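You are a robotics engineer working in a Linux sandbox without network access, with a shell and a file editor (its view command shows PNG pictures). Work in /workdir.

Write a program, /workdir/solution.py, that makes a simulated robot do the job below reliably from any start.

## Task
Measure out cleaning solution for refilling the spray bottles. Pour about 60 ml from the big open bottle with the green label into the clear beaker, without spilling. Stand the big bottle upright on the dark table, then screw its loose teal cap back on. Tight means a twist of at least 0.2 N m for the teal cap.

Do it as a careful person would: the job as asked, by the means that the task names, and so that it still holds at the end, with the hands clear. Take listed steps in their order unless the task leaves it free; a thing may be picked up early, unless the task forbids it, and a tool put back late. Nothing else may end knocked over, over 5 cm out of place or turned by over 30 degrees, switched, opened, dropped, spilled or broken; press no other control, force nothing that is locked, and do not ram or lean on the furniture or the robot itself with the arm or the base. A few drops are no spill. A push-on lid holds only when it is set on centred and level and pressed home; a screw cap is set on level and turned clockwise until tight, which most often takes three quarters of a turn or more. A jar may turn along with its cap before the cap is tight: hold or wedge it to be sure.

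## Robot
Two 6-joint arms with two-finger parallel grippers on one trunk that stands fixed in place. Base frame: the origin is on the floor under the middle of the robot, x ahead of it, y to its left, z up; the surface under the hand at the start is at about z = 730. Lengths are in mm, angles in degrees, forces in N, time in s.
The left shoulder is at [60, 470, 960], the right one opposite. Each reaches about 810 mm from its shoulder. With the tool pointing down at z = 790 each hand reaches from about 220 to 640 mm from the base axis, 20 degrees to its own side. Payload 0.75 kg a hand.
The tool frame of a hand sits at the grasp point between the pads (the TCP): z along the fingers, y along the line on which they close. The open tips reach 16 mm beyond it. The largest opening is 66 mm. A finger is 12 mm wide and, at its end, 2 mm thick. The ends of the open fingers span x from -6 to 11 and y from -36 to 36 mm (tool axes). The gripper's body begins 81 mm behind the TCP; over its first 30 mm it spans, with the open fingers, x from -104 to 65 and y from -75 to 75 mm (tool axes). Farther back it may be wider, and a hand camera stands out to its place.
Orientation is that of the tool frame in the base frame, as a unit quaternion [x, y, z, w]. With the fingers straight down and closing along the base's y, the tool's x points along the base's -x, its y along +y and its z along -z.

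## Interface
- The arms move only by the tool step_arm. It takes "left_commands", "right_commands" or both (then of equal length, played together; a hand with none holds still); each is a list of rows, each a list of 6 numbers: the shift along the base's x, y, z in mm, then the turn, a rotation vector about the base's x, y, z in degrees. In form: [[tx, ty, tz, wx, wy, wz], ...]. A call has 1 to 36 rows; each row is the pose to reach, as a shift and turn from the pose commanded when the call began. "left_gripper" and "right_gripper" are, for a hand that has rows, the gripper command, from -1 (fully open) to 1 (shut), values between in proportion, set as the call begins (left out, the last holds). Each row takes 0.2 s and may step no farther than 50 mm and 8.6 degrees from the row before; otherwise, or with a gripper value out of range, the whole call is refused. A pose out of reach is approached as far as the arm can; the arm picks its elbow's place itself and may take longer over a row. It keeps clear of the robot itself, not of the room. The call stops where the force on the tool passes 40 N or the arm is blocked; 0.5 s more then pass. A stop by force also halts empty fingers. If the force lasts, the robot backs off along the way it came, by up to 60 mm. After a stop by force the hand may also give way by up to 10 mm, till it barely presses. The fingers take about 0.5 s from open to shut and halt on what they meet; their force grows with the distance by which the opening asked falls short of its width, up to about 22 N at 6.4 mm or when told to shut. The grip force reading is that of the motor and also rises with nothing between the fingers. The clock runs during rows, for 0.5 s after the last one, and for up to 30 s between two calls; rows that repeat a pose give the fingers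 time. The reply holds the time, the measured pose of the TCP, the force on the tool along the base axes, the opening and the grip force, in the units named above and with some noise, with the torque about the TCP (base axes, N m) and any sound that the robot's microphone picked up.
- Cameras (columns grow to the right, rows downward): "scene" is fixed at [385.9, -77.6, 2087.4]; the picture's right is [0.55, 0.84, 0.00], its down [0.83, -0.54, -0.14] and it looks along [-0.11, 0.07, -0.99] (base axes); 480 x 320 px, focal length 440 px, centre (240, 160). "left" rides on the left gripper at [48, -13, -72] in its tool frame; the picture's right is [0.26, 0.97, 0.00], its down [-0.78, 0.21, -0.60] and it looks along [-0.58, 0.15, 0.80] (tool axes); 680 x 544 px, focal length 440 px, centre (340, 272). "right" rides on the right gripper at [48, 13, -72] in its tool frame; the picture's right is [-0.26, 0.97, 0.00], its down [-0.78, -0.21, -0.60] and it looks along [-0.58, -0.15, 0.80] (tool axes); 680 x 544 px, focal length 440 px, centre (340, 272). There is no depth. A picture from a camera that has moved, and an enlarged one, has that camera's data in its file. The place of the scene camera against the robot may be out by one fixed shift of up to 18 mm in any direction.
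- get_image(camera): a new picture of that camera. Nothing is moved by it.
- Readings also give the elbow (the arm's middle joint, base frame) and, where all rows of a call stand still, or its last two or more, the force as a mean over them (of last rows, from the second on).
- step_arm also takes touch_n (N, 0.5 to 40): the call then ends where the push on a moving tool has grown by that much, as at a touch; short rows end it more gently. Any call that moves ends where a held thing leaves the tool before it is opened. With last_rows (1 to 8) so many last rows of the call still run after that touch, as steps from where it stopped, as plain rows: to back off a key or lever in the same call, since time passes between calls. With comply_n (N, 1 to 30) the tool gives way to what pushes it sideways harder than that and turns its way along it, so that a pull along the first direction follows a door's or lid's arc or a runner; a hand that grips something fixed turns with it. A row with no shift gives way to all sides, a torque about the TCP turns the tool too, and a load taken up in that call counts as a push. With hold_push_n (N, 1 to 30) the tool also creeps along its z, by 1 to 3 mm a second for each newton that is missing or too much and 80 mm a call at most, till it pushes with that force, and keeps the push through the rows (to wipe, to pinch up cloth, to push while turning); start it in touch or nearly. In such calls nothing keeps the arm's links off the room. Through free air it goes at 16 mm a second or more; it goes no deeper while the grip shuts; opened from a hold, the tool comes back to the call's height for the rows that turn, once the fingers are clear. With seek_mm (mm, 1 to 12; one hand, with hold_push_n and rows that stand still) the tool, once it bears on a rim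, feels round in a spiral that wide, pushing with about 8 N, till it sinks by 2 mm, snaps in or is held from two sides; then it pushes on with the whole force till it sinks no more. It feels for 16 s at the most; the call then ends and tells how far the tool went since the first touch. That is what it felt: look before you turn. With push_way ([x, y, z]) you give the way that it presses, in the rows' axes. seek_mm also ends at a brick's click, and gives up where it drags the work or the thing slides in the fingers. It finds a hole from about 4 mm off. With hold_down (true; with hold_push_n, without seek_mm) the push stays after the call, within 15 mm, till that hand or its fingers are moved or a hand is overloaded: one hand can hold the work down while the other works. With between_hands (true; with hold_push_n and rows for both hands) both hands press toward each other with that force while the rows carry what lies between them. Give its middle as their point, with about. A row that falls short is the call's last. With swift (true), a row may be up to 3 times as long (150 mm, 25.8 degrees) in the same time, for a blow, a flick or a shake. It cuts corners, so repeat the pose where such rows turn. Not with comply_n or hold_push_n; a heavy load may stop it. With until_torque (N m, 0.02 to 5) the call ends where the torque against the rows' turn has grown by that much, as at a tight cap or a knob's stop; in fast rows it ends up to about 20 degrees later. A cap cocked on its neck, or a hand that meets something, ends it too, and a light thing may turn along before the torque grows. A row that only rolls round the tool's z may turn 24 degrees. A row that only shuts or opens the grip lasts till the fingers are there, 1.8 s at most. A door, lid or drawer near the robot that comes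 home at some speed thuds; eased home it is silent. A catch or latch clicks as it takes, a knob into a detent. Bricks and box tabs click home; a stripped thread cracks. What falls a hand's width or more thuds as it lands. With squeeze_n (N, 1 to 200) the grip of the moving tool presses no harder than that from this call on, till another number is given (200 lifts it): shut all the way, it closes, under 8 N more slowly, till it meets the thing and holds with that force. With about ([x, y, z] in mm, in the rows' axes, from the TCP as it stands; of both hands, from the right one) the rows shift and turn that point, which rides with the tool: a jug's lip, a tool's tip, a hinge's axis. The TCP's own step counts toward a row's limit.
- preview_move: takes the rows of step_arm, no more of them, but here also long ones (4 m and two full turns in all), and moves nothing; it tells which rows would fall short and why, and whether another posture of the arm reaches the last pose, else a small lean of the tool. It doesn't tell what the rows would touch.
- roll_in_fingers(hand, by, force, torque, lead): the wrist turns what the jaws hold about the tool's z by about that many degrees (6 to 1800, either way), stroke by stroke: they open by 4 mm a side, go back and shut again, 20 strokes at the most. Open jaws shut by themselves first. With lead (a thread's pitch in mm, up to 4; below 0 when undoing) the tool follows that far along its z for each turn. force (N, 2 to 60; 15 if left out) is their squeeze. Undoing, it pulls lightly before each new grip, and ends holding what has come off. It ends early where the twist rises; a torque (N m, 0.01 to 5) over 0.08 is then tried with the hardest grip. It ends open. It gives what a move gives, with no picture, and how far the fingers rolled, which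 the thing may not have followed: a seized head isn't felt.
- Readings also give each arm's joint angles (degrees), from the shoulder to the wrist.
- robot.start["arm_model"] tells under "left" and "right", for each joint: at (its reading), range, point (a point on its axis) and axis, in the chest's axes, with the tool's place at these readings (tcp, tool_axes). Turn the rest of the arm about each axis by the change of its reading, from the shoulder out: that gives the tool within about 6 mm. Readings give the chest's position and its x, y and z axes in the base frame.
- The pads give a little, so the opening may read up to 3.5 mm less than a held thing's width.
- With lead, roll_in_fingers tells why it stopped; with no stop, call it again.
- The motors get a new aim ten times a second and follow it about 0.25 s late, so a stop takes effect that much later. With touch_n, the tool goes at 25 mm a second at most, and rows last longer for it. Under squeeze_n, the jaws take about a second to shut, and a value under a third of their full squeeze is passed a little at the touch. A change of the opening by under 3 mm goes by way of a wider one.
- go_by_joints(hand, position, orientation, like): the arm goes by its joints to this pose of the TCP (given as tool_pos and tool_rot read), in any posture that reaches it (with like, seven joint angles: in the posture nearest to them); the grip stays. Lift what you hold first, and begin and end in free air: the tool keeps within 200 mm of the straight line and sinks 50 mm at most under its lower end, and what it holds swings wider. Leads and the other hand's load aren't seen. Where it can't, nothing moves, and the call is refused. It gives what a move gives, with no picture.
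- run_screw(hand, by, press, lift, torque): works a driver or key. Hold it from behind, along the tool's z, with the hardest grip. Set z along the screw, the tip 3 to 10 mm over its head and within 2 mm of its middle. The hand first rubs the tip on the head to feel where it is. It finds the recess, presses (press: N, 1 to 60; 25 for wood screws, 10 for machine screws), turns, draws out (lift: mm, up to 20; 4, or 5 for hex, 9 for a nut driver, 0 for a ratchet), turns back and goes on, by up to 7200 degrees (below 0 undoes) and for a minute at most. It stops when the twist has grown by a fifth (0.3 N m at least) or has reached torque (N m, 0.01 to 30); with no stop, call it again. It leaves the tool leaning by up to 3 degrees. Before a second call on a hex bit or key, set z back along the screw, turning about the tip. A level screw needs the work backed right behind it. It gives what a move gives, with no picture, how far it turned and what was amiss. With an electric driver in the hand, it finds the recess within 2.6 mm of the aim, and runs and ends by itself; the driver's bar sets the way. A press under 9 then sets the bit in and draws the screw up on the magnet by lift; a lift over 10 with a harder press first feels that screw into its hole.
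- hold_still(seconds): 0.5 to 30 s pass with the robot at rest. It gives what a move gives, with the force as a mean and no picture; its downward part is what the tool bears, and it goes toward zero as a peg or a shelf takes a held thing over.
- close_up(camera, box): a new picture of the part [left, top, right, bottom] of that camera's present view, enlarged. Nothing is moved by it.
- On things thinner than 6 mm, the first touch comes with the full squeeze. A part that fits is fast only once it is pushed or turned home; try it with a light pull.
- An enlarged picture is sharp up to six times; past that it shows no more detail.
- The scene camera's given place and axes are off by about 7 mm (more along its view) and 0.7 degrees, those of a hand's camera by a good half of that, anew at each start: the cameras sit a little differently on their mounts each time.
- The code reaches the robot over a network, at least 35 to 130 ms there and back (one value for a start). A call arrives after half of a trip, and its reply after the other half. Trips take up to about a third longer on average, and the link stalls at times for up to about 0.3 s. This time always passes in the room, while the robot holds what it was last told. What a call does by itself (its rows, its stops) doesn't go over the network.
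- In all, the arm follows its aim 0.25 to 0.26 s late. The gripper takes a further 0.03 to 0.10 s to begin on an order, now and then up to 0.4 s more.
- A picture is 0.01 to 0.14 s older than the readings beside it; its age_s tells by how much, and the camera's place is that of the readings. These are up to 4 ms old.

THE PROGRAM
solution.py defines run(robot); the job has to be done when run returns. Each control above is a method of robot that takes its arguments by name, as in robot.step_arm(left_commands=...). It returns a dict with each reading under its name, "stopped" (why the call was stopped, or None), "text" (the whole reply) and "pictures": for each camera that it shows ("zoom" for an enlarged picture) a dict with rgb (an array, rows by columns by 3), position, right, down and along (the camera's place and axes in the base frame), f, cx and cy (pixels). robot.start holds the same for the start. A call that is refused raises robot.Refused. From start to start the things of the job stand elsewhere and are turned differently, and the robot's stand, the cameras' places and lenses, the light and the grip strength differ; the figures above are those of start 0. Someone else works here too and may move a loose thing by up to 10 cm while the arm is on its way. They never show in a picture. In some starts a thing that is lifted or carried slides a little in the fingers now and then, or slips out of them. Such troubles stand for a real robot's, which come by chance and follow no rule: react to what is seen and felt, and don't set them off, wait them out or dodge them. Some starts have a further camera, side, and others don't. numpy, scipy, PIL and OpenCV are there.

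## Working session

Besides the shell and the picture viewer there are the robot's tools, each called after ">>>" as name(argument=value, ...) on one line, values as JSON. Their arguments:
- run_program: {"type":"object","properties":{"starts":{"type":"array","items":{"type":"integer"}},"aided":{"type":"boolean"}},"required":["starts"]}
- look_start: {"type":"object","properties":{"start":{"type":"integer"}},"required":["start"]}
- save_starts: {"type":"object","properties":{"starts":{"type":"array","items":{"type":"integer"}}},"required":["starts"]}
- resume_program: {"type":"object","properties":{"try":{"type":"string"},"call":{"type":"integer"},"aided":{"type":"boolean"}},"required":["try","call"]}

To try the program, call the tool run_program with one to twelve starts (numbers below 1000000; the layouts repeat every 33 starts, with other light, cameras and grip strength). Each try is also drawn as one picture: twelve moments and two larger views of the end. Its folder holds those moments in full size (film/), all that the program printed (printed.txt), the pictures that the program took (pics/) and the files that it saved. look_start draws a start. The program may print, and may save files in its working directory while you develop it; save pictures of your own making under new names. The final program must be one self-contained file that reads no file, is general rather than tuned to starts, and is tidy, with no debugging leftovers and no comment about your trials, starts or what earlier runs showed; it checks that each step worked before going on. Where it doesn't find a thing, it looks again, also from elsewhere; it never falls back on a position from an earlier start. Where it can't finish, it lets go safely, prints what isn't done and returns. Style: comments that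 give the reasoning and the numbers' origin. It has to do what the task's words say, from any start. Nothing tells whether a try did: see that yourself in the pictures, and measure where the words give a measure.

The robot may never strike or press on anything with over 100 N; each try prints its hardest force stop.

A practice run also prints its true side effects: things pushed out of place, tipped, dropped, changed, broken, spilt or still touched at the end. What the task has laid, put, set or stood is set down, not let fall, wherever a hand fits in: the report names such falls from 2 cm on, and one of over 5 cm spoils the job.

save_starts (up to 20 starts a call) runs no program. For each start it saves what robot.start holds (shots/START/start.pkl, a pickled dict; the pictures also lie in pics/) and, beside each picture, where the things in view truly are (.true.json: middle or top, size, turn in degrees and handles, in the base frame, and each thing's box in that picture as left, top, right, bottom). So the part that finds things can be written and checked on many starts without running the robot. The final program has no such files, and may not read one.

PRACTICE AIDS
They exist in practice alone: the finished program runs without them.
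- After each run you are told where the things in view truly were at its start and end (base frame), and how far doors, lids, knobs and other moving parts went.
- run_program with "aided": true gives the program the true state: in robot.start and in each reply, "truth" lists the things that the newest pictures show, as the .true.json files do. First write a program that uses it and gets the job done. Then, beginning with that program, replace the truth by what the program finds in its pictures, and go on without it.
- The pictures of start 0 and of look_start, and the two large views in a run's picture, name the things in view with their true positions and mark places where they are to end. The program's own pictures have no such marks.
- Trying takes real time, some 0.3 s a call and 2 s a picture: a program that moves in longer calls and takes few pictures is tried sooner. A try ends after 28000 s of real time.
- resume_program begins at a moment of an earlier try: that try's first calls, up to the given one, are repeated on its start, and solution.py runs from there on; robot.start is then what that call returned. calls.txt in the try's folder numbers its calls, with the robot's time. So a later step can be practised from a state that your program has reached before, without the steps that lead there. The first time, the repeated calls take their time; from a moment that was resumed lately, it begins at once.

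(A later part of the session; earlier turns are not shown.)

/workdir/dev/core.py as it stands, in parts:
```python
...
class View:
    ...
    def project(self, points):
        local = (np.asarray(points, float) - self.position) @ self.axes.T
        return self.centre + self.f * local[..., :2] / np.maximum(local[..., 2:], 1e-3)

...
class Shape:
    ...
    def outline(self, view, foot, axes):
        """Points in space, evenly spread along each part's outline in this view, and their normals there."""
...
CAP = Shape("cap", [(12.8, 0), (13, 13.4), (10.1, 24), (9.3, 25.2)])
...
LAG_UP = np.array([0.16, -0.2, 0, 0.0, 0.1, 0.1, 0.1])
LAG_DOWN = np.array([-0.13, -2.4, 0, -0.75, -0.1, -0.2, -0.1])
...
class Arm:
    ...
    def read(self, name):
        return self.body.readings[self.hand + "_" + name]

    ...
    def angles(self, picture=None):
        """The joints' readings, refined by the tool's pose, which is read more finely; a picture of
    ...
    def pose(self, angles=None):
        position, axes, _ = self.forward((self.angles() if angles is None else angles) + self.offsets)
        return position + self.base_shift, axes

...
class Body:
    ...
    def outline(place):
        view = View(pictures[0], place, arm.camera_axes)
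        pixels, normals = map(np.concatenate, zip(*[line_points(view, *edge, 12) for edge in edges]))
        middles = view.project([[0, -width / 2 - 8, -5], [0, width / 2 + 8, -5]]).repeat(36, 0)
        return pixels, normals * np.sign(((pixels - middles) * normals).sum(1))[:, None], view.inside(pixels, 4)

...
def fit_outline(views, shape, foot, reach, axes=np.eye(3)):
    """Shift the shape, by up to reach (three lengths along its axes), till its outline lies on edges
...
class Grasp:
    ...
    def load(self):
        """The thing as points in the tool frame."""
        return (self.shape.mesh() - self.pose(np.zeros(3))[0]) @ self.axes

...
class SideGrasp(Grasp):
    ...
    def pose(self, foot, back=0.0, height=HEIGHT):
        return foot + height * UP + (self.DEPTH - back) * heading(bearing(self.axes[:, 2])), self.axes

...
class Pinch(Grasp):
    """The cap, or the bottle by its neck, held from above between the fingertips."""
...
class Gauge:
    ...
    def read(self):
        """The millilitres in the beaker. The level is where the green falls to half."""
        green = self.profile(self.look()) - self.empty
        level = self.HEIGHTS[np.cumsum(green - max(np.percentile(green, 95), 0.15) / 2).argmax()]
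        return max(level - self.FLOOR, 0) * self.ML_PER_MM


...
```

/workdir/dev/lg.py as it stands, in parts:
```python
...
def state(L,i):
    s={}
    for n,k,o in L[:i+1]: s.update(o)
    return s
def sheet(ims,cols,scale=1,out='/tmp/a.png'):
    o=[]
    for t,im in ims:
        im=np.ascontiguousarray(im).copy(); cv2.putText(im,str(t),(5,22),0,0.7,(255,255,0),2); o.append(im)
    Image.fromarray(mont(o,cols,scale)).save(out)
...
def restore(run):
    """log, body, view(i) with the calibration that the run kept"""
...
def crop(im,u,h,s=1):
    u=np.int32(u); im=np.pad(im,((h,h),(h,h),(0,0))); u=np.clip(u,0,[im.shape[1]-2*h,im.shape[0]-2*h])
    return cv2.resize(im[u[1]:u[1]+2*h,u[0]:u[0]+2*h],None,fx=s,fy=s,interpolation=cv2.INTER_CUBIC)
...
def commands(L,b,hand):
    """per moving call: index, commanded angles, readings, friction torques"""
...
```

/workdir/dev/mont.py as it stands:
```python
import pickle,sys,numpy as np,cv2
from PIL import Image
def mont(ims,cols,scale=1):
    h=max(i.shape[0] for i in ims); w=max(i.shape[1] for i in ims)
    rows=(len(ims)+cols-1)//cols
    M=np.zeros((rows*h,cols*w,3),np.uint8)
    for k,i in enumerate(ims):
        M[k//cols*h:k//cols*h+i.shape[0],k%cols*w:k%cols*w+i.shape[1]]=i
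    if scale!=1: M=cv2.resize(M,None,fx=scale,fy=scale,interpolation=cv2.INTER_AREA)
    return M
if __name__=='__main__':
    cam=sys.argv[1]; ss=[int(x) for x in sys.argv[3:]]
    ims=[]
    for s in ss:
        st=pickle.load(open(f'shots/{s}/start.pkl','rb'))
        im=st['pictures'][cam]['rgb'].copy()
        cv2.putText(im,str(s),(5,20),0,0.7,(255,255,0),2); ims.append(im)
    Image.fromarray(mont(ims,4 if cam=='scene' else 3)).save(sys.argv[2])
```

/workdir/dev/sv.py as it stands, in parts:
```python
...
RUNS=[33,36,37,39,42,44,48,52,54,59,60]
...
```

>>> run_program(starts=[132,133,134,141,150])

```text
start 132: the program ran to its end; ended at 451 s after 416 calls; force stops 0; side effects: none; picture: runs/026_start132/film.png
truly, at the start (base frame, mm): solution bottle middle [382.0, -232.0, 808.0], turned 160.0 degrees; lab beaker middle [397.0, 159.0, 777.0], turned 18.0 degrees; dark table top [700.0, 92.0, 730.0], turned 180.0 degrees; white spray button middle [388.0, -355.0, 839.0], slid to -0.0 (shut 0.0, open 5.0); white spray head middle [388.0, -355.0, 807.0], turned 70.0 degrees; pink spray button middle [458.0, -381.0, 837.0], slid to -0.0 (shut 0.0, open 5.0); pink spray head middle [458.0, -381.0, 805.0], turned -140.0 degrees; purple spray button middle [515.0, -373.0, 837.0], slid to -0.0 (shut 0.0, open 5.0); white-topped spray bottle middle [388.0, -355.0, 777.0], turned 70.0 degrees; purple spray head middle [515.0, -373.0, 805.0], turned -30.0 degrees; flip lid of the solution bottle middle [275.0, -200.0, 750.0], turned to -0.0 degrees (shut 0.0, open 150.0); dip tube of the white head middle [387.0, -351.0, 756.0], turned to -0.1 degrees (shut -32.0, open 32.0); pink-topped spray bottle middle [458.0, -381.0, 776.0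], turned -140.0 degrees; dip tube of the pink head middle [461.0, -379.0, 756.0], turned to -0.1 degrees (shut -32.0, open 32.0); purple-topped spray bottle middle [515.0, -373.0, 776.0], turned -30.0 degrees; dip tube of the purple head middle [511.0, -375.0, 756.0], turned to -0.1 degrees (shut -32.0, open 32.0)
truly, at the end (base frame, mm): solution bottle middle [330.0, -43.0, 808.0], turned -171.0 degrees; lab beaker middle [397.0, 159.0, 777.0], turned 18.0 degrees; dark table top [700.0, 92.0, 730.0], turned 180.0 degrees; white spray button middle [388.0, -355.0, 839.0], slid to -0.0 (shut 0.0, open 5.0); white spray head middle [388.0, -355.0, 807.0], turned 70.0 degrees; pink spray button middle [458.0, -381.0, 837.0], slid to -0.0 (shut 0.0, open 5.0); pink spray head middle [458.0, -381.0, 805.0], turned -140.0 degrees; purple spray button middle [515.0, -373.0, 837.0], slid to -0.0 (shut 0.0, open 5.0); purple spray head middle [515.0, -373.0, 805.0], turned -30.0 degrees; white-topped spray bottle middle [388.0, -355.0, 777.0], turned 70.0 degrees; dip tube of the white head middle [387.0, -351.0, 756.0], turned to -0.1 degrees (shut -32.0, open 32.0); pink-topped spray bottle middle [458.0, -381.0, 776.0], turned -140.0 degrees; blue spray button middle [570.0, 450.0, 837.0], slid to -0.0 (shut 0.0, open 5.0); dip tube of the pink head middle [461.0, -379.0, 756.0], turned to -0.1 degrees (shut -32.0, open 32.0); blue spray head middle [570.0, 450.0, 805.0], turned 0.0 degrees; purple-topped spray bottle middle [515.0, -373.0, 776.0], turned -30.0 degrees
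truly, parts that move: white spray button slides from 0 (shut) to 5 (open) mm: -0 at the start, -0 to -0 on the way, -0 at the end; pink spray button slides from 0 (shut) to 5 (open) mm: -0 at the start, -0 to -0 on the way, -0 at the end; purple spray button slides from 0 (shut) to 5 (open) mm: -0 at the start, -0 to -0 on the way, -0 at the end; flip lid of the solution bottle turns from 0 (shut) to 150 (open) degrees: -0 at the start, -0 to -0 on the way, -0 at the end; dip tube of the white head turns from -32 (shut) to 32 (open) degrees: -0.1 at the start, -0.1 to -0.1 on the way, -0.1 at the end; dip tube of the pink head turns from -32 (shut) to 32 (open) degrees: -0.1 at the start, -0.1 to -0.1 on the way, -0.1 at the end; dip tube of the purple head turns from -32 (shut) to 32 (open) degrees: -0.1 at the start, -0.1 to -0.1 on the way, -0.1 at the end; blue spray button slides from 0 (shut) to 5 (open) mm: -0 at the start, -0 to -0 on the way, -0 at the end
Done: 62 ml are in the beaker, and the bottle stands capped.
END t 450.8 calls 417

start 133: the program ran to its end; ended at 347 s after 309 calls; force stops 0; side effects: none; picture: runs/026_start133/film.png
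truly, at the start (base frame, mm): solution bottle middle [444.0, -92.0, 808.0], turned 36.0 degrees; lab beaker middle [514.0, 50.0, 777.0], turned -165.0 degrees; dark table top [750.0, 92.0, 730.0], turned 180.0 degrees; white spray button middle [426.0, -355.0, 839.0], slid to -0.0 (shut 0.0, open 5.0); flip lid of the solution bottle middle [313.0, -200.0, 750.0], turned to -0.0 degrees (shut 0.0, open 150.0); white spray head middle [426.0, -355.0, 807.0], turned 70.0 degrees; teal cap middle [313.0, -200.0, 740.0], turned 180.0 degrees; pink spray button middle [496.0, -381.0, 837.0], slid to -0.0 (shut 0.0, open 5.0); white-topped spray bottle middle [426.0, -355.0, 777.0], turned 70.0 degrees; pink spray head middle [496.0, -381.0, 805.0], turned -140.0 degrees; dip tube of the white head middle [425.0, -351.0, 756.0], turned to -0.1 degrees (shut -32.0, open 32.0); purple spray button middle [553.0, -373.0, 837.0], slid to -0.0 (shut 0.0, open 5.0); purple spray head middle [553.0, -373.0, 805.0], turned -30.0 degrees; pink-topped spray bottle middle [496.0, -381.0, 776.0], turned -140.0 degrees; dip tube of the pink head middle [499.0, -379.0, 756.0], turned to -0.1 degrees (shut -32.0, open 32.0); purple-topped spray bottle middle [553.0, -373.0, 776.0], turned -30.0 degrees
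truly, at the end (base frame, mm): solution bottle middle [332.0, -45.0, 808.0], turned 13.0 degrees; lab beaker middle [514.0, 50.0, 777.0], turned -165.0 degrees; white spray button middle [426.0, -355.0, 839.0], slid to -0.0 (shut 0.0, open 5.0); white spray head middle [426.0, -355.0, 807.0], turned 70.0 degrees; pink spray button middle [496.0, -381.0, 837.0], slid to -0.0 (shut 0.0, open 5.0); pink spray head middle [496.0, -381.0, 805.0], turned -140.0 degrees; white-topped spray bottle middle [426.0, -355.0, 777.0], turned 70.0 degrees; purple spray button middle [553.0, -373.0, 837.0], slid to -0.0 (shut 0.0, open 5.0); dip tube of the white head middle [425.0, -351.0, 756.0], turned to -0.1 degrees (shut -32.0, open 32.0); purple spray head middle [553.0, -373.0, 805.0], turned -30.0 degrees; pink-topped spray bottle middle [496.0, -381.0, 776.0], turned -140.0 degrees; blue spray button middle [620.0, 450.0, 837.0], slid to -0.0 (shut 0.0, open 5.0); dip tube of the pink head middle [499.0, -379.0, 756.0], turned to -0.1 degrees (shut -32.0, open 32.0); blue spray head middle [620.0, 450.0, 805.0], turned 0.0 degrees; purple-topped spray bottle middle [553.0, -373.0, 776.0], turned -30.0 degrees; dip tube of the purple head middle [549.0, -375.0, 756.0], turned to -0.1 degrees (shut -32.0, open 32.0)
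truly, parts that move: white spray button slides from 0 (shut) to 5 (open) mm: -0 at the start, -0 to -0 on the way, -0 at the end; flip lid of the solution bottle turns from 0 (shut) to 150 (open) degrees: -0 at the start, -0 to -0 on the way, -0 at the end; pink spray button slides from 0 (shut) to 5 (open) mm: -0 at the start, -0 to -0 on the way, -0 at the end; dip tube of the white head turns from -32 (shut) to 32 (open) degrees: -0.1 at the start, -0.1 to -0.1 on the way, -0.1 at the end; purple spray button slides from 0 (shut) to 5 (open) mm: -0 at the start, -0 to -0 on the way, -0 at the end; dip tube of the pink head turns from -32 (shut) to 32 (open) degrees: -0.1 at the start, -0.1 to -0.1 on the way, -0.1 at the end; blue spray button slides from 0 (shut) to 5 (open) mm: -0 at the start, -0 to -0 on the way, -0 at the end; green spray button slides from 0 (shut) to 5 (open) mm: -0 at the start, -0 to -0 on the way, -0 at the end
Done: 59 ml are in the beaker, and the bottle stands capped.
END t 346.5 calls 310

start 134: the program ran to its end; ended at 416 s after 373 calls; force stops 0; side effects: none; picture: runs/026_start134/film.png
truly, at the start (base frame, mm): solution bottle middle [459.0, -59.0, 808.0], turned -94.0 degrees; lab beaker middle [373.0, 141.0, 777.0], turned -17.0 degrees; dark table top [700.0, 92.0, 730.0], turned -180.0 degrees; flip lid of the solution bottle middle [262.0, -200.0, 750.0], turned to -0.0 degrees (shut 0.0, open 150.0); teal cap middle [262.0, -200.0, 740.0], turned 180.0 degrees; white spray button middle [375.0, -355.0, 839.0], slid to -0.0 (shut 0.0, open 5.0); white spray head middle [375.0, -355.0, 807.0], turned 70.0 degrees; white-topped spray bottle middle [375.0, -355.0, 777.0], turned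 70.0 degrees; dip tube of the white head middle [374.0, -351.0, 756.0], turned to -0.1 degrees (shut -32.0, open 32.0); blue spray button middle [570.0, 450.0, 837.0], slid to -0.0 (shut 0.0, open 5.0)
truly, at the end (base frame, mm): solution bottle middle [325.0, -44.0, 808.0], turned -70.0 degrees; lab beaker middle [373.0, 141.0, 777.0], turned -17.0 degrees; dark table top [700.0, 92.0, 730.0], turned -180.0 degrees; white spray button middle [375.0, -355.0, 839.0], slid to -0.0 (shut 0.0, open 5.0); white spray head middle [375.0, -355.0, 807.0], turned 70.0 degrees; pink spray button middle [445.0, -381.0, 837.0], slid to -0.0 (shut 0.0, open 5.0); pink spray head middle [445.0, -381.0, 805.0], turned -140.0 degrees; purple spray button middle [502.0, -373.0, 837.0], slid to -0.0 (shut 0.0, open 5.0); purple spray head middle [502.0, -373.0, 805.0], turned -30.0 degrees; white-topped spray bottle middle [375.0, -355.0, 777.0], turned 70.0 degrees; dip tube of the white head middle [374.0, -351.0, 756.0], turned to -0.1 degrees (shut -32.0, open 32.0); pink-topped spray bottle middle [445.0, -381.0, 776.0], turned -140.0 degrees; dip tube of the pink head middle [448.0, -379.0, 756.0], turned to -0.1 degrees (shut -32.0, open 32.0); blue spray head middle [570.0, 450.0, 805.0], turned 0.0 degrees; purple-topped spray bottle middle [502.0, -373.0, 776.0], turned -30.0 degrees; dip tube of the purple head middle [498.0, -374.0, 756.0], turned to -0.1 degrees (shut -32.0, open 32.0)
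truly, parts that move: flip lid of the solution bottle turns from 0 (shut) to 150 (open) degrees: -0 at the start, -0 to -0 on the way, -0 at the end; white spray button slides from 0 (shut) to 5 (open) mm: -0 at the start, -0 to -0 on the way, -0 at the end; dip tube of the white head turns from -32 (shut) to 32 (open) degrees: -0.1 at the start, -0.1 to -0.1 on the way, -0.1 at the end; blue spray button slides from 0 (shut) to 5 (open) mm: -0 at the start, -0 to -0 on the way, -0 at the end; green spray button slides from 0 (shut) to 5 (open) mm: -0 at the start, -0 to -0 on the way, -0 at the end; dip tube of the green head turns from -32 (shut) to 32 (open) degrees: -0.1 at the start, -0.1 to -0.1 on the way, -0.1 at the end; dip tube of the pink head turns from -32 (shut) to 32 (open) degrees: -0.1 at the start, -0.1 to -0.1 on the way, -0.1 at the end; dip tube of the purple head turns from -32 (shut) to 32 (open) degrees: -0.1 at the start, -0.1 to -0.1 on the way, -0.1 at the end
Done: 56 ml are in the beaker, and the bottle stands capped.
END t 415.7 calls 374

start 141: the program ran to its end; ended at 318 s after 304 calls; force stops 0; side effects: none; picture: runs/026_start141/film.png
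truly, at the start (base frame, mm): solution bottle middle [566.0, -197.0, 808.0], turned 135.0 degrees; lab beaker middle [506.0, 14.0, 777.0], turned -178.0 degrees; dark table top [650.0, 92.0, 730.0], turned 180.0 degrees; flip lid of the solution bottle middle [400.0, -271.0, 750.0], turned to -0.0 degrees (shut 0.0, open 150.0); teal cap middle [400.0, -271.0, 740.0], turned 180.0 degrees; white spray button middle [512.0, -426.0, 839.0], slid to -0.0 (shut 0.0, open 5.0); white spray head middle [512.0, -426.0, 807.0], turned 70.0 degrees
truly, at the end (base frame, mm): solution bottle middle [330.0, -69.0, 808.0], turned 177.0 degrees; lab beaker middle [506.0, 14.0, 777.0], turned -178.0 degrees; dark table top [650.0, 92.0, 730.0], turned 180.0 degrees; white spray button middle [512.0, -426.0, 839.0], slid to -0.0 (shut 0.0, open 5.0); white spray head middle [512.0, -426.0, 807.0], turned 70.0 degrees; pink spray button middle [583.0, -453.0, 837.0], slid to -0.0 (shut 0.0, open 5.0); white-topped spray bottle middle [512.0, -426.0, 777.0], turned 70.0 degrees; pink spray head middle [583.0, -453.0, 805.0], turned -140.0 degrees; dip tube of the white head middle [511.0, -422.0, 756.0], turned to -0.1 degrees (shut -32.0, open 32.0); purple spray button middle [639.0, -444.0, 837.0], slid to -0.0 (shut 0.0, open 5.0); pink-topped spray bottle middle [583.0, -453.0, 776.0], turned -140.0 degrees; purple spray head middle [639.0, -444.0, 805.0], turned -30.0 degrees
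truly, parts that move: flip lid of the solution bottle turns from 0 (shut) to 150 (open) degrees: -0 at the start, -0 to -0 on the way, -0 at the end; white spray button slides from 0 (shut) to 5 (open) mm: -0 at the start, -0 to -0 on the way, -0 at the end; pink spray button slides from 0 (shut) to 5 (open) mm: -0 at the start, -0 to -0 on the way, -0 at the end; dip tube of the white head turns from -32 (shut) to 32 (open) degrees: -0.1 at the start, -0.1 to -0.1 on the way, -0.1 at the end; purple spray button slides from 0 (shut) to 5 (open) mm: -0 at the start, -0 to -0 on the way, -0 at the end; dip tube of the pink head turns from -32 (shut) to 32 (open) degrees: -0.1 at the start, -0.1 to -0.1 on the way, -0.1 at the end; blue spray button slides from 0 (shut) to 5 (open) mm: -0 at the start, -0 to -0 on the way, -0 at the end; green spray button slides from 0 (shut) to 5 (open) mm: -0 at the start, -0 to -0 on the way, -0 at the end
Done: 59 ml are in the beaker, and the bottle stands capped.
END t 317.6 calls 305

start 150: the program ran to its end; ended at 644 s after 602 calls; force stops 0; side effects: none; picture: runs/026_start150/film.png
truly, at the start (base frame, mm): solution bottle middle [571.0, -141.0, 808.0], turned -95.0 degrees; lab beaker middle [582.0, 3.0, 777.0], turned 63.0 degrees; dark table top [650.0, 92.0, 730.0], turned -180.0 degrees; flip lid of the solution bottle middle [400.0, -263.0, 750.0], turned to -0.0 degrees (shut 0.0, open 150.0); teal cap middle [400.0, -263.0, 740.0], turned -180.0 degrees
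truly, at the end (base frame, mm): solution bottle middle [335.0, -74.0, 808.0], turned -43.0 degrees; lab beaker middle [582.0, 3.0, 777.0], turned 63.0 degrees; dark table top [650.0, 92.0, 730.0], turned -180.0 degrees; white spray button middle [512.0, -418.0, 839.0], slid to -0.0 (shut 0.0, open 5.0); blue spray button middle [520.0, 450.0, 837.0], slid to -0.0 (shut 0.0, open 5.0); white spray head middle [512.0, -418.0, 807.0], turned 70.0 degrees; blue spray head middle [520.0, 450.0, 805.0], turned 0.0 degrees; pink spray button middle [583.0, -445.0, 837.0], slid to -0.0 (shut 0.0, open 5.0); white-topped spray bottle middle [512.0, -418.0, 777.0], turned 70.0 degrees; blue-topped spray bottle middle [520.0, 450.0, 776.0], turned 0.0 degrees; pink spray head middle [583.0, -445.0, 805.0], turned -140.0 degrees; dip tube of the white head middle [511.0, -414.0, 756.0], turned to -0.1 degrees (shut -32.0, open 32.0); green spray button middle [630.0, 470.0, 839.0], slid to -0.0 (shut 0.0, open 5.0); green spray head middle [630.0, 470.0, 807.0], turned -120.0 degrees; purple spray button middle [639.0, -436.0, 837.0], slid to -0.0 (shut 0.0, open 5.0); pink-topped spray bottle middle [583.0, -445.0, 776.0], turned -140.0 degrees
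truly, parts that move: flip lid of the solution bottle turns from 0 (shut) to 150 (open) degrees: -0 at the start, -0 to -0 on the way, -0 at the end; purple spray button slides from 0 (shut) to 5 (open) mm: -0 at the start, -0 to -0 on the way, -0 at the end; dip tube of the pink head turns from -32 (shut) to 32 (open) degrees: -0.1 at the start, -0.1 to -0.1 on the way, -0.1 at the end; blue spray button slides from 0 (shut) to 5 (open) mm: -0 at the start, -0 to -0 on the way, -0 at the end; green spray button slides from 0 (shut) to 5 (open) mm: -0 at the start, -0 to -0 on the way, -0 at the end; dip tube of the green head turns from -32 (shut) to 32 (open) degrees: -0.1 at the start, -0.1 to -0.1 on the way, -0.1 at the end; dip tube of the purple head turns from -32 (shut) to 32 (open) degrees: -0.1 at the start, -0.1 to -0.1 on the way, -0.1 at the end; white spray button slides from 0 (shut) to 5 (open) mm: -0 at the start, -0 to -0 on the way, -0 at the end
Attempt 1: go_by_joints was refused: it found no way there; nothing moved
Attempt 2: the cap wasn't found
Attempt 3: the cap wasn't found
Attempt 4: the cap wasn't found
Attempt 5: the cap wasn't found
Not done: the cap isn't screwed on tight.
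END t 643.8 calls 602
```

```bash
cd /workdir; cat > dev/nt.sh <<'E'
#!/bin/bash
# short notes of a run
grep -v '^seen\|^locate' runs/$1*/notes.txt | awk '$1=="pour" && $5=="0.0" {next} $1=="flow"{next} {print}' | cut -c1-${2:-110}
E
chmod +x dev/nt.sh; dev/nt.sh 026_start150; for s in 132 133 134 141; do echo == $s; dev/nt.sh 026_start$s | grep -v '^turn' | tr '\n' ';' | sed 's/  */ /g'; echo; grep ^turn runs/026_start$s/notes.txt | awk '{printf "%d:%s ",$2,$3}'; echo; done
```

```text
places [ 572.28 -136.2   730.  ] [ 400.74 -259.93  730.  ] [582.81  10.26 730.  ] tab -80.17
pour right 1 8.68 spot [330. -70. 730.]
over [-0.2   0.14 -0.24]
down [ 0.79  0.52 -0.86]
close bottle 58.8
mouth 110 [ 2.   -1.54 -2.71] 0.35
aim [5.52 0.05 0.58]
mouth 114 [ 1.42 -0.56 -0.35] 0.33
aim [ 1.42 -1.87 -3.88]
pour 143 162.2 82.8 18.25 0.0
pour 147 163.6 82.91 25.28 0.0
pour 151 165.0 82.91 27.77 0.6
pour 155 166.4 83.22 31.17 0.0
pour 159 167.8 83.34 36.16 0.6
pour 163 169.2 84.38 39.56 0.0
pour 167 170.8 84.31 43.64 0.6
pour 171 172.2 84.73 47.72 0.0
pour 175 173.6 84.72 52.48 0.0
pour 179 175.0 84.72 52.93 0.6
pour 183 176.5 85.11 54.52 0.0
pour 187 177.9 85.11 57.47 0.0
rest 60.87
put [0.77 1.1  5.28]
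cap right -75.0
over [-0.08 -0.81 -0.74]
down [ 1.07 -0.91 -0.92]
close bottle 57.7
down [-0.53  0.02  1.04]
close cap 23.6
held 262 [-2.78 -0.67  8.67] 0.67
over neck [ 0.33  0.01 -1.74]
pressed [  0.4    0.52 -10.66]
turn 15.0 0.07 [-0.14  0.28 -0.05] 23.6
turn 30.0 0.06 [-0.04  0.4  -0.18] 23.6
turn 45.0 0.04 [-0.04  0.51 -0.27] 23.6
turn 60.0 -0.0 [-0.05  0.51 -0.66] 23.6
turn 75.0 0.07 [-0.14  0.52 -0.78] 23.6
turn 90.0 0.03 [ 0.26  0.98 -0.98] 23.6
turn 105.0 0.06 [-0.12  0.47 -1.15] 23.6
turn 120.0 0.08 [-0.23  0.38 -1.26] 23.6
turn 135.0 0.08 [-0.34  0.37 -1.34] 23.6
turn 150.0 0.03 [-0.31  0.27 -1.53] 23.6
turn 165.0 0.02 [-0.31  0.17 -1.64] 23.6
turn 180.0 0.06 [-0.51  0.07 -1.76] 23.6
turn 195.0 0.07 [-0.63  0.19 -1.86] 23.6
turn 210.0 0.01 [-0.55  0.17 -1.98] 23.6
turn 225.0 -0.0 [-0.35  0.28 -2.08] 23.6
turn 240.0 0.09 [-0.25  0.38 -2.27] 23.6
turn 255.0 0.08 [ 0.04  0.29 -2.39] 23.6
turn 270.0 0.04 [-0.05  0.19 -2.59] 23.6
turn 285.0 0.07 [-0.93  0.05 -3.03] 23.6
turn 300.0 0.05 [-1.02 -0.03 -3.05] 23.6
turn 315.0 0.07 [-1.02 -0.03 -3.14] 23.6
turn 330.0 0.03 [-1.12 -0.13 -3.24] 23.6
close cap 23.7
turn 345.0 0.07 [-1.03  0.25 -3.12] 23.7
turn 360.0 0.05 [-1.04  0.15 -3.22] 23.7
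turn 375.0 0.06 [-0.34  0.49 -3.35] 23.7
turn 390.0 0.07 [-0.13  0.49 -3.47] 23.7
turn 405.0 0.05 [-0.03  0.49 -3.57] 23.7
turn 420.0 0.0 [ 0.16  0.39 -3.67] 23.7
turn 435.0 0.28 [ 0.26  0.58 -3.69] 23.7
turn 440.0 0.39 [ 0.14  0.48 -3.68] 23.7
turn 445.0 0.37 [-0.62  0.08 -3.92] 23.7
turn 450.0 0.42 [-0.71 -0.01 -3.94] 23.7
FAILURE 323 go_by_joints was refused: it found no way there; nothing moved
FAILURE 392 the cap wasn't found
FAILURE 461 the cap wasn't found
FAILURE 530 the cap wasn't found
FAILURE 599 the cap wasn't found
== 132
places [ 376.8 -235.72 730. ] [ 270.63 -202.37 730. ] [399.26 155.37 730. ] tab -85.23;move bottle Pinch right [305. -45. 730.];down [ 0.78 -0.35 0.35];close bottle 20.1;put [ 1.25 0.73 -0.97];pour left 1 19.45 spot [330. -45. 730.];over [ 0.55 -0.03 -0.03];down [ 0.08 0.69 -0.11];close bottle 59.1;mouth 142 [ 1.34 -0.23 -7.76] 0.48;aim [ 6.36 -4. -0.53];mouth 146 [ 0.51 0.01 -0.1 ] 0.47;aim [-0.7 -0.83 -0.99];pour 177 194.2 84.27 24.37 0.0;pour 181 195.2 84.27 34.34 0.0;pour 185 196.1 84.29 39.11 0.0;pour 189 197.1 84.29 42.28 0.6;pour 193 198.1 84.57 47.49 0.0;pour 197 199.1 84.57 50.21 0.0;pour 201 200.0 84.57 53.61 0.0;pour 205 201.0 84.58 54.07 0.0;pour 209 201.9 84.56 56.33 0.6;rest 61.55;put [-0.2 -0.67 2.33];move cap right [-0.21 -0. -0.98] [ 325. -245. 730.];down [-0.81 -1.08 1.21];close cap 26.0;put [1.61 1.48 0.52];cap right -240.0;over [ 0.28 -0.55 -0.35];down [ 0.82 -0.76 0.11];close bottle 57.9;down [ 0.25 -0.19 -0.42];close cap 23.8;held 321 [ 0.44 -0.44 0. ] 0.82;over neck [ 0.61 0.22 -0.95];pressed [ 0.61 1.44 -0.22];held 330 [-0.33 -0.56 1.11] 0.82;over neck [ 0.87 0.28 -0.23];pressed [ 0.01 0.42 -1.33];held 341 [-0.56 -0.44 1.33] 0.81;over neck [-0.33 0.48 -4.78];pressed [ 1.18 0.88 -1.48];held 351 [-0.44 -0.44 1.22] 0.81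;over neck [-0.16 0.49 -3.84];pressed [ 0.53 -0.28 -9.63];close cap 23.8;
15:0.06 30:-0.01 45:0.1 60:0.11 75:0.08 90:0.09 105:0.08 120:0.01 135:0.07 150:0.01 165:0.01 180:0.08 195:0.05 210:0.04 225:0.11 240:0.1 255:0.11 270:0.09 285:0.06 300:0.03 315:0.03 330:0.03 345:0.11 360:0.07 375:0.06 390:0.06 405:0.1 420:0.03 435:0.18 440:0.23 445:0.37 450:0.4 455:0.41 460:0.61 
== 133
places [443.56 -89.31 730. ] [ 313.76 -197.87 730. ] [510.07 53.19 730. ] tab -87.74;pour left 1 16.12 spot [330. -45. 730.];over [-2. -0.67 -0.11];down [-0.5 -0.13 -1.15];close bottle 58.4;mouth 111 [ 1.19 0.82 -7.56] 0.47;aim [ 3.65 -5.57 -4.13];mouth 115 [-0.04 -0.1 0.26] 0.46;aim [ 1.11 0.72 -3. ];pour 146 156.0 84.2 23.46 0.0;pour 150 157.1 84.21 33.44 0.0;pour 154 158.3 84.21 35.48 0.6;pour 158 159.5 84.5 40.69 0.0;pour 162 160.6 84.58 45.23 0.0;pour 166 162.0 84.58 47.04 0.6;pour 170 163.2 85.59 52.71 0.0;rest 58.83;put [ 1.42 -0.95 2.94];cap right -90.0;over [ 0.47 -0.65 -0.6 ];down [-0.92 0.24 -0.91];close bottle 58.4;down [-0.7 -0.27 2.56];close cap 24.4;held 247 [-1.44 -0.33 4.89] 0.71;over neck [-0. 0.82 -1.18];pressed [ 0.42 0.55 -8.14];close cap 23.9;
15:0.14 30:0.13 45:0.13 60:0.09 75:0.11 90:0.09 105:0.12 120:0.07 135:0.03 150:0.1 165:0.06 180:0.06 195:0.06 210:0.05 225:0.07 240:0.03 255:0.12 270:0.05 285:0.08 300:0.0 315:0.09 330:0.04 345:0.06 360:0.02 375:0.1 390:0.07 405:0.06 420:0.11 435:0.24 440:0.37 445:0.41 450:0.47 
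== 134
places [461.11 -59.91 730. ] [ 264.07 -201.24 730. ] [376.37 138.31 730. ] tab -84.37;pour right -1 16.0 spot [330. -45. 730.];over [ 1.26 0.01 -0.87];down [ 0.34 -0.05 -0.82];close bottle 58.0;mouth 110 [ 0.5 0.66 -0.91] 0.47;aim [1.88 2.61 4.71];mouth 114 [-0.06 -0.03 -0.46] 0.44;aim [-0.27 0.74 -3.32];pour 143 147.4 83.2 17.57 0.0;pour 147 148.6 83.2 26.64 0.0;pour 151 149.8 83.2 36.39 0.0;pour 155 151.1 83.21 36.84 0.6;pour 159 152.3 83.63 41.83 0.0;pour 163 153.6 83.72 42.73 0.6;pour 167 154.8 84.44 44.77 0.0;pour 171 156.1 84.49 51.8 0.0;rest 56.11;put [1.21 0.99 0.3 ];move cap right [-0.39 0.11 -0.91] [ 300. -245. 730.];down [-0.21 0.56 0.27];close cap 25.8;put [ 0.52 0.51 -0.05];cap right -240.0;over [-0.23 1.26 -2.04];down [-0.15 2.08 -0.26];close bottle 58.9;down [-0.2 -0.88 -0.45];close cap 24.7;held 281 [-0.78 -0.67 1.22] 0.81;over neck [-0.01 0.58 -0.94];pressed [ 0.98 0.63 -0.82];held 288 [-1.78 -0.67 2.56] 0.79;over neck [-0.03 -0.15 -3.31];pressed [ 0.41 0.45 -2.2 ];held 298 [-1.67 -0.67 2.33] 0.8;over neck [-0.49 0.24 -4.27];pressed [ 1.44 1.41 -2.29];held 307 [-2.33 -1. 3.33] 0.73;over neck [ 0.2 0.66 -1.42];pressed [ 1.08 -0.21 -11.06];close cap 24.6;
15:0.11 30:0.08 45:0.09 60:0.08 75:0.11 90:0.16 95:0.04 110:0.04 125:0.07 140:0.01 155:0.05 170:0.11 185:0.06 200:0.03 215:0.05 230:0.05 245:0.05 260:0.06 275:0.07 290:0.03 305:0.06 320:0.01 335:0.05 350:0.05 365:0.02 380:0.06 395:0.02 410:0.08 425:0.09 440:0.34 445:0.36 450:0.37 455:0.34 460:0.45 
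== 141
places [ 567.65 -198.43 730. ] [ 401.11 -271.76 730. ] [505.76 12.31 730. ] tab -84.57;pour right -1 24.66 spot [330. -70. 730.];over [-0.57 0.09 -0.03];down [-1.7 -0.19 -0.98];close bottle 58.3;mouth 108 [-1.91 -0.61 -1.52] 0.47;aim [3.52 1.83 1.58];pour 139 142.7 83.99 20.29 0.0;pour 143 143.7 83.99 30.26 0.0;pour 147 144.6 83.96 37.97 0.0;pour 151 145.6 83.96 42.05 0.0;pour 155 146.5 83.97 44.77 0.6;pour 159 147.5 84.49 48.4 0.0;pour 163 148.4 84.49 51.12 0.0;pour 167 149.4 84.49 53.16 0.0;rest 58.83;put [ 1.04 2.07 -1.14];cap right 90.0;over [ 0.53 -0.17 -0.63];down [-1.36 -0.06 -0.4 ];close bottle 58.7;down [ 0.18 -0.54 0.15];close cap 24.6;held 239 [ 0.33 -0.33 1.11] 0.8;over neck [ 0.73 -0.05 -3.99];pressed [ 1.04 1. -8.72];close cap 24.5;
15:0.04 30:0.11 45:0.07 60:0.05 75:0.03 90:0.04 105:0.17 110:0.02 125:0.04 140:0.03 155:0.15 160:0.05 175:0.08 190:0.12 195:0.09 210:0.08 225:0.05 240:0.06 255:0.1 270:0.08 285:0.08 300:0.02 315:0.05 330:0.1 345:0.04 360:0.0 375:0.06 390:0.05 405:0.04 420:0.02 435:0.25 440:0.31 445:0.37 450:0.44 
```

View /workdir/runs/026_start150/film.png

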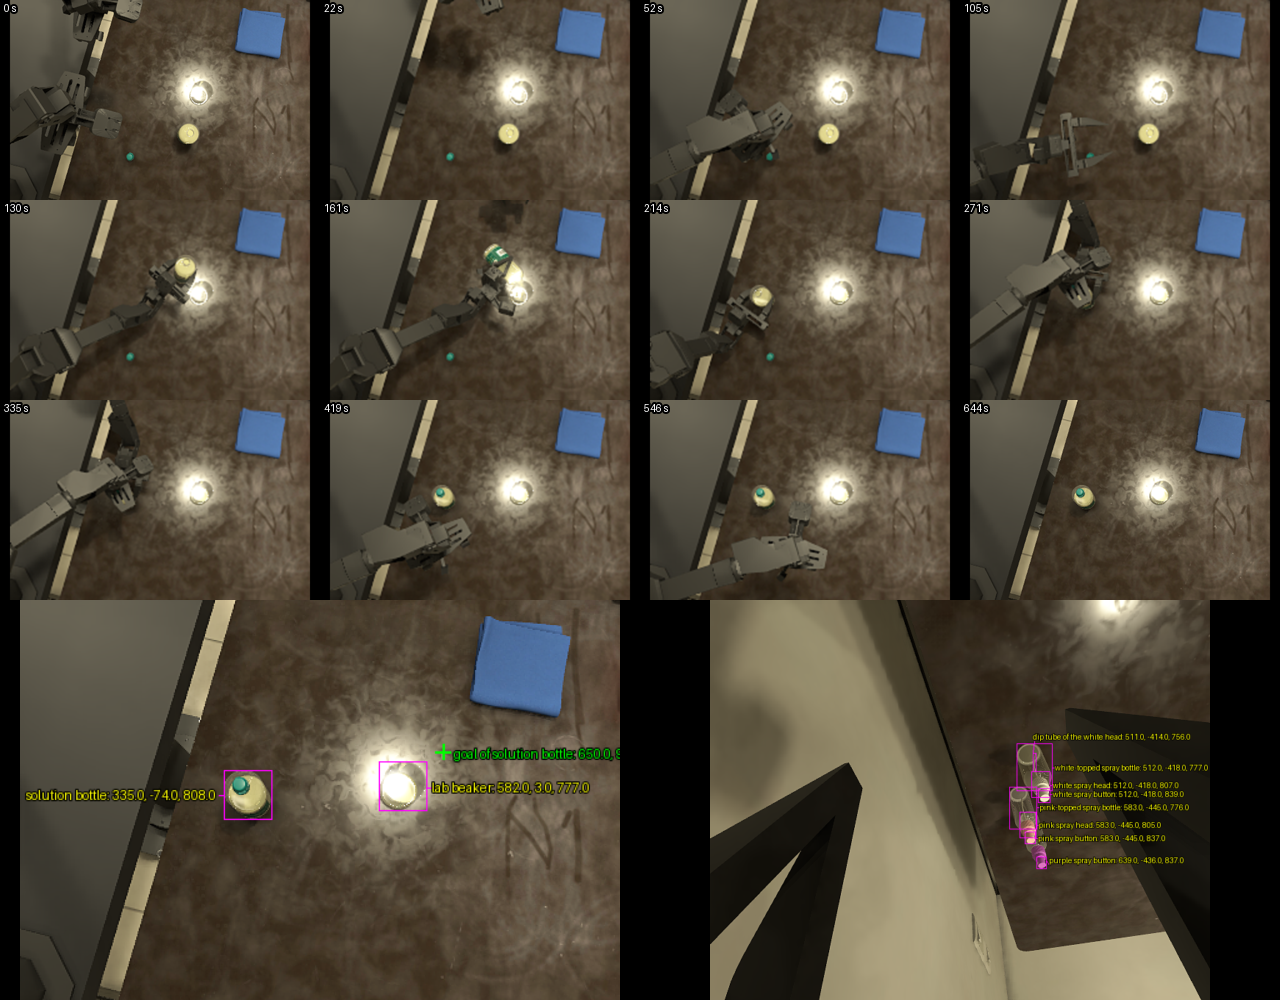

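```bash
cd /workdir && cat > dev/cp.py <<'E'
# cap-in-hand and neck pictures of runs, with the fitted outlines
import sys,re; sys.path.insert(0,'dev')
from lg import *
import core
from core import *
ims=[]
for run in sys.argv[1:]:
    L,b,view=restore('0'+run if len(run)<3 else run)
    N=open(glob.glob(f'runs/{run}*')[0]+'/notes.txt').read().split('\n')
    held=[int(l.split()[1]) for l in N if l.startswith('held')]
    hand=L[held[0]][1]['camera']; a=b.arms[hand]
    for i in (held[0],held[-1]):
        v=view(i); p,A=a.pose(); e=Pinch.POINT+[0,0,11]
        foot,s=fit_outline([v],CAP,p+A@e,(6,2,6),A*[-1,1,-1])
        im=v.rgb.copy()
        for q in v.project(CAP.outline(v,foot,A*[-1,1,-1])[0]): cv2.circle(im,tuple(int(x) for x in np.round(q*8)),7,(255,0,0),-1,cv2.LINE_AA,3)
        ims.append((f'{run[-3:]} {i}',crop(im,v.project(p+A@[0,0,10]),130,1.4)))
sheet(ims,4)
E
python3 dev/cp.py 026_start150 026_start133 026_start132 026_start134
python3 - <<'E'
import sys; sys.path.insert(0,'dev')
from lg import *
L,b,view=restore('026_start150')
for i in range(316,328):
    n,k,o=L[i]; b.readings=state(L,i)
    print(i,n,[x for x in k if 'comm' in x or x=='hand'],k.get('hand'),[ (a.pose()[0].round(0),a.angles().round(0)) for a in b.arms.values()])
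E
sed -n 320,328p runs/026_start150/calls.txt
```

```text
316 step_arm ['right_commands'] None [(array([333., -80., 814.]), array([ 53.,  52.,   0.,  95., -29., -57.,  17.])), (array([335., -71., 902.]), array([56., 30.,  0., 78., -2., 73., 97.]))]
317 step_arm ['right_commands'] None [(array([333., -80., 814.]), array([ 53.,  52.,   0.,  95., -29., -57.,  17.])), (array([335., -71., 925.]), array([56., 29.,  0., 75., -2., 78., 97.]))]
318 step_arm ['right_commands'] None [(array([333., -80., 814.]), array([ 53.,  52.,   0.,  95., -29., -57.,  17.])), (array([316., -97., 982.]), array([56., 20.,  0., 77., -2., 84., 97.]))]
319 go_by_joints ['hand'] right [(array([334., -80., 814.]), array([ 53.,  52.,   0.,  95., -29., -57.,  17.])), (array([ 303., -468., 1104.]), array([  1., -22.,   0., 104.,  -2.,  98.,   0.]))]
320 step_arm ['left_commands'] None [(array([333., -80., 814.]), array([ 53.,  52.,   0.,  95., -29., -57.,  17.])), (array([ 303., -469., 1103.]), array([  1., -22.,   0., 104.,  -2.,  98.,   0.]))]
321 step_arm ['left_commands'] None [(array([334., -80., 814.]), array([ 53.,  52.,   0.,  95., -29., -57.,  17.])), (array([ 302., -469., 1103.]), array([  1., -22.,   0., 104.,  -2.,  98.,   0.]))]
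322 step_arm ['left_commands'] None [(array([336., -81., 925.]), array([ 53.,  36.,   0.,  99., -35., -47.,  28.])), (array([ 302., -469., 1103.]), array([  1., -22.,   0., 104.,  -2.,  98.,   0.]))]
323 step_arm ['left_commands'] None [(array([323., -54., 987.]), array([ 52.,  24.,   0., 107., -39., -44.,  33.])), (array([ 302., -469., 1103.]), array([  1., -22.,   0., 104.,  -2.,  98.,   0.]))]
324 go_by_joints ['hand'] left [(array([ 300.,  470., 1100.]), array([ -1., -23.,   0., 105.,   6.,  95.,  -1.])), (array([ 301., -469., 1103.]), array([  0., -22.,   0., 104.,  -2.,  98.,   0.]))]
325 go_by_joints ['hand'] right [(array([ 299.,  470., 1100.]), array([ -1., -23.,   0., 105.,   6.,  95.,  -1.])), (array([ 301., -469., 1103.]), array([  0., -22.,   0., 104.,  -2.,  98.,   0.]))]
326 go_by_joints ['hand'] left [(array([ 299.,  470., 1101.]), array([ -1., -23.,   0., 105.,   6.,  95.,  -1.])), (array([ 301., -469., 1103.]), array([  0., -22.,   0., 104.,  -2.,  98.,   0.]))]
327 go_by_joints ['hand'] right [(array([ 299.,  470., 1101.]), array([ -1., -23.,   0., 105.,   6.,  95.,  -1.])), (array([ 301., -469., 1103.]), array([  0., -22.,   0., 104.,  -2.,  98.,   0.]))]
320 358.2 s step_arm
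321 359.9 s step_arm
322 362.7 s step_arm
323 364.4 s step_arm
324 368.2 s go_by_joints
325 369.0 s go_by_joints
326 369.9 s go_by_joints
327 370.7 s go_by_joints
328 370.9 s close_up
```

View /tmp/a.png

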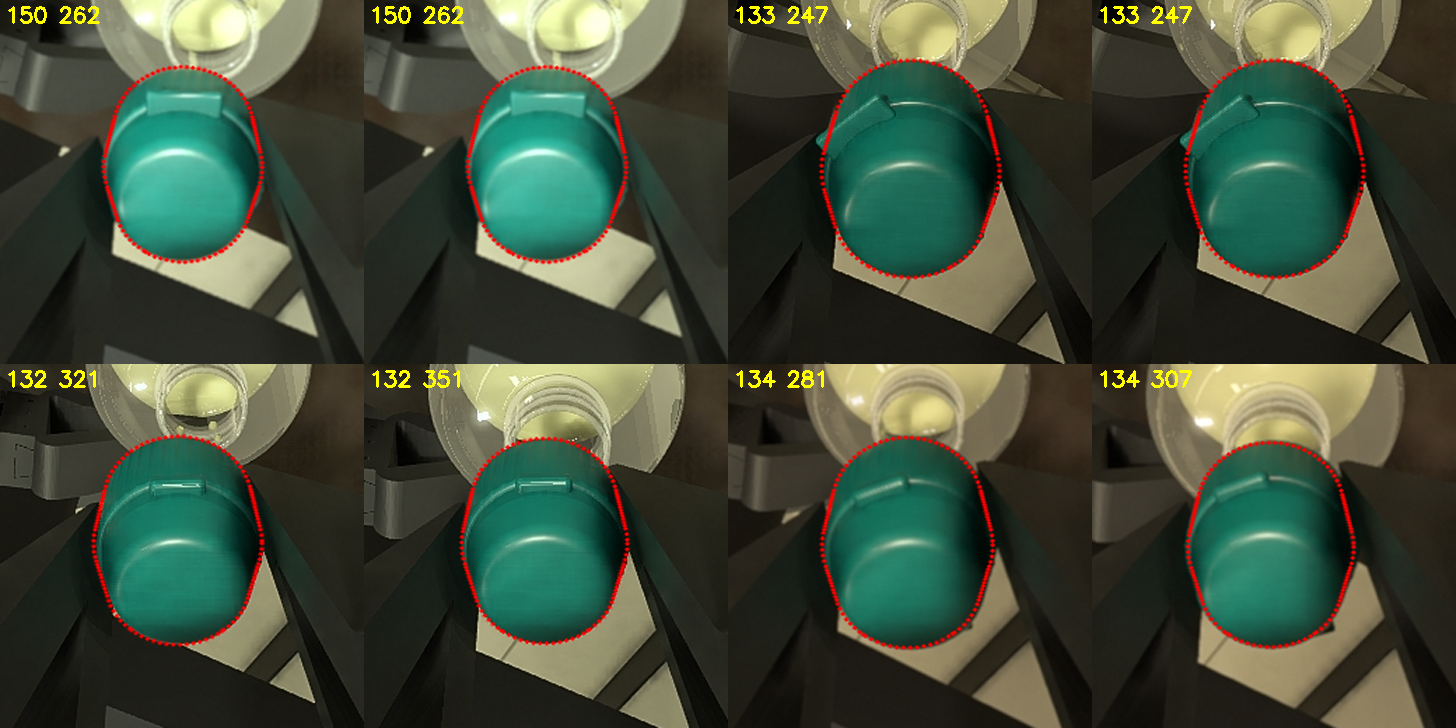

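```bash
cd /workdir
cat > dev/mkck.py <<'E'
import sys; sys.path.insert(0,'dev')
from lg import *
import core
run,n,name=sys.argv[1],int(sys.argv[2]),sys.argv[3]
L,b,view=restore(run); K=pickle.load(open(glob.glob(f'runs/{run}*')[0]+'/keep.pkl','rb'))
A=[([c for c in commands(L,b,h) if c[0]<=n][-1][1],core.LAG_UP.copy(),core.LAG_DOWN.copy()) for h in ('left','right')]
pickle.dump((K['start'],K['cal'],A,state(L,n),n,dict(table=K.get('table'))),open(f'dev/ck_{name}.pkl','wb'))
E
python3 - <<'E'
import sys; sys.path.insert(0,'dev')
from lg import *
L,b,view=restore('026_start141')
for i in range(238,254):
    n,k,o=L[i]; b.readings=state(L,i); a=b.arms['right']
    print(i,n,a.pose()[0].round(1),a.angles().round(0),a.read('wrist_force'))
E
```

```text
238 close_up [330.4 -65.1 954.7] [  55.   27.    0.   72.    3.   82. -168.] [-5.9, -8.8, -2.2]
239 get_image [330.4 -65.1 954.7] [  55.   27.    0.   72.    3.   82. -168.] [-5.9, -8.8, -2.2]
240 step_arm [330.2 -71.  921.1] [  55.   27.    0.   78.    3.   75. -169.] [1.5, 3.2, 5.7]
241 step_arm [330.  -71.4 911.3] [  55.   28.    0.   79.    3.   74. -169.] [2.0, 1.8, 5.7]
242 step_arm [329.7 -71.9 906.9] [  55.   28.    0.   79.    3.   73. -169.] [-0.6, -0.9, 5.0]
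243 step_arm [329.7 -71.9 903.6] [  55.   28.    0.   79.    4.   73. -169.] [-10.0, -13.8, 0.3]
244 step_arm [330.6 -70.9 903.6] [  55.   28.    0.   79.    3.   73. -169.] [2.6, 4.9, 3.7]
245 step_arm [331.3 -70.5 898.6] [  55.   29.    0.   80.    4.   72. -169.] [3.6, 6.2, 10.8]
246 step_arm [331.4 -70.6 898.7] [  55.   29.    0.   80.    4.   72. -169.] [10.1, 13.9, 3.0]
247 step_arm [331.7 -70.4 898.5] [  55.   28.    0.   80.    4.   71. -169.] [9.7, 11.3, 18.0]
248 step_arm [331.8 -70.5 898.6] [  55.   28.    0.   81.    4.   71. -169.] [9.6, 11.3, 20.2]
249 step_arm [332.3 -70.2 898.7] [  55.   29.    0.   79.    4.   72. -169.] [-14.5, -19.5, 0.9]
250 step_arm [332.5 -69.9 898.6] [  55.   29.    0.   79.    3.   72. -154.] [-4.3, -6.9, 5.0]
251 step_arm [332.4 -69.5 898.5] [  55.   29.    0.   79.    3.   72. -139.] [-3.4, -5.8, 4.2]
252 step_arm [332.1 -68.7 898.2] [  55.   29.    0.   79.    3.   72. -124.] [-5.9, -9.7, 4.3]
253 step_arm [332.2 -68.4 898.1] [  55.   29.    0.   79.    3.   72. -109.] [-11.3, -14.6, 1.9]
```

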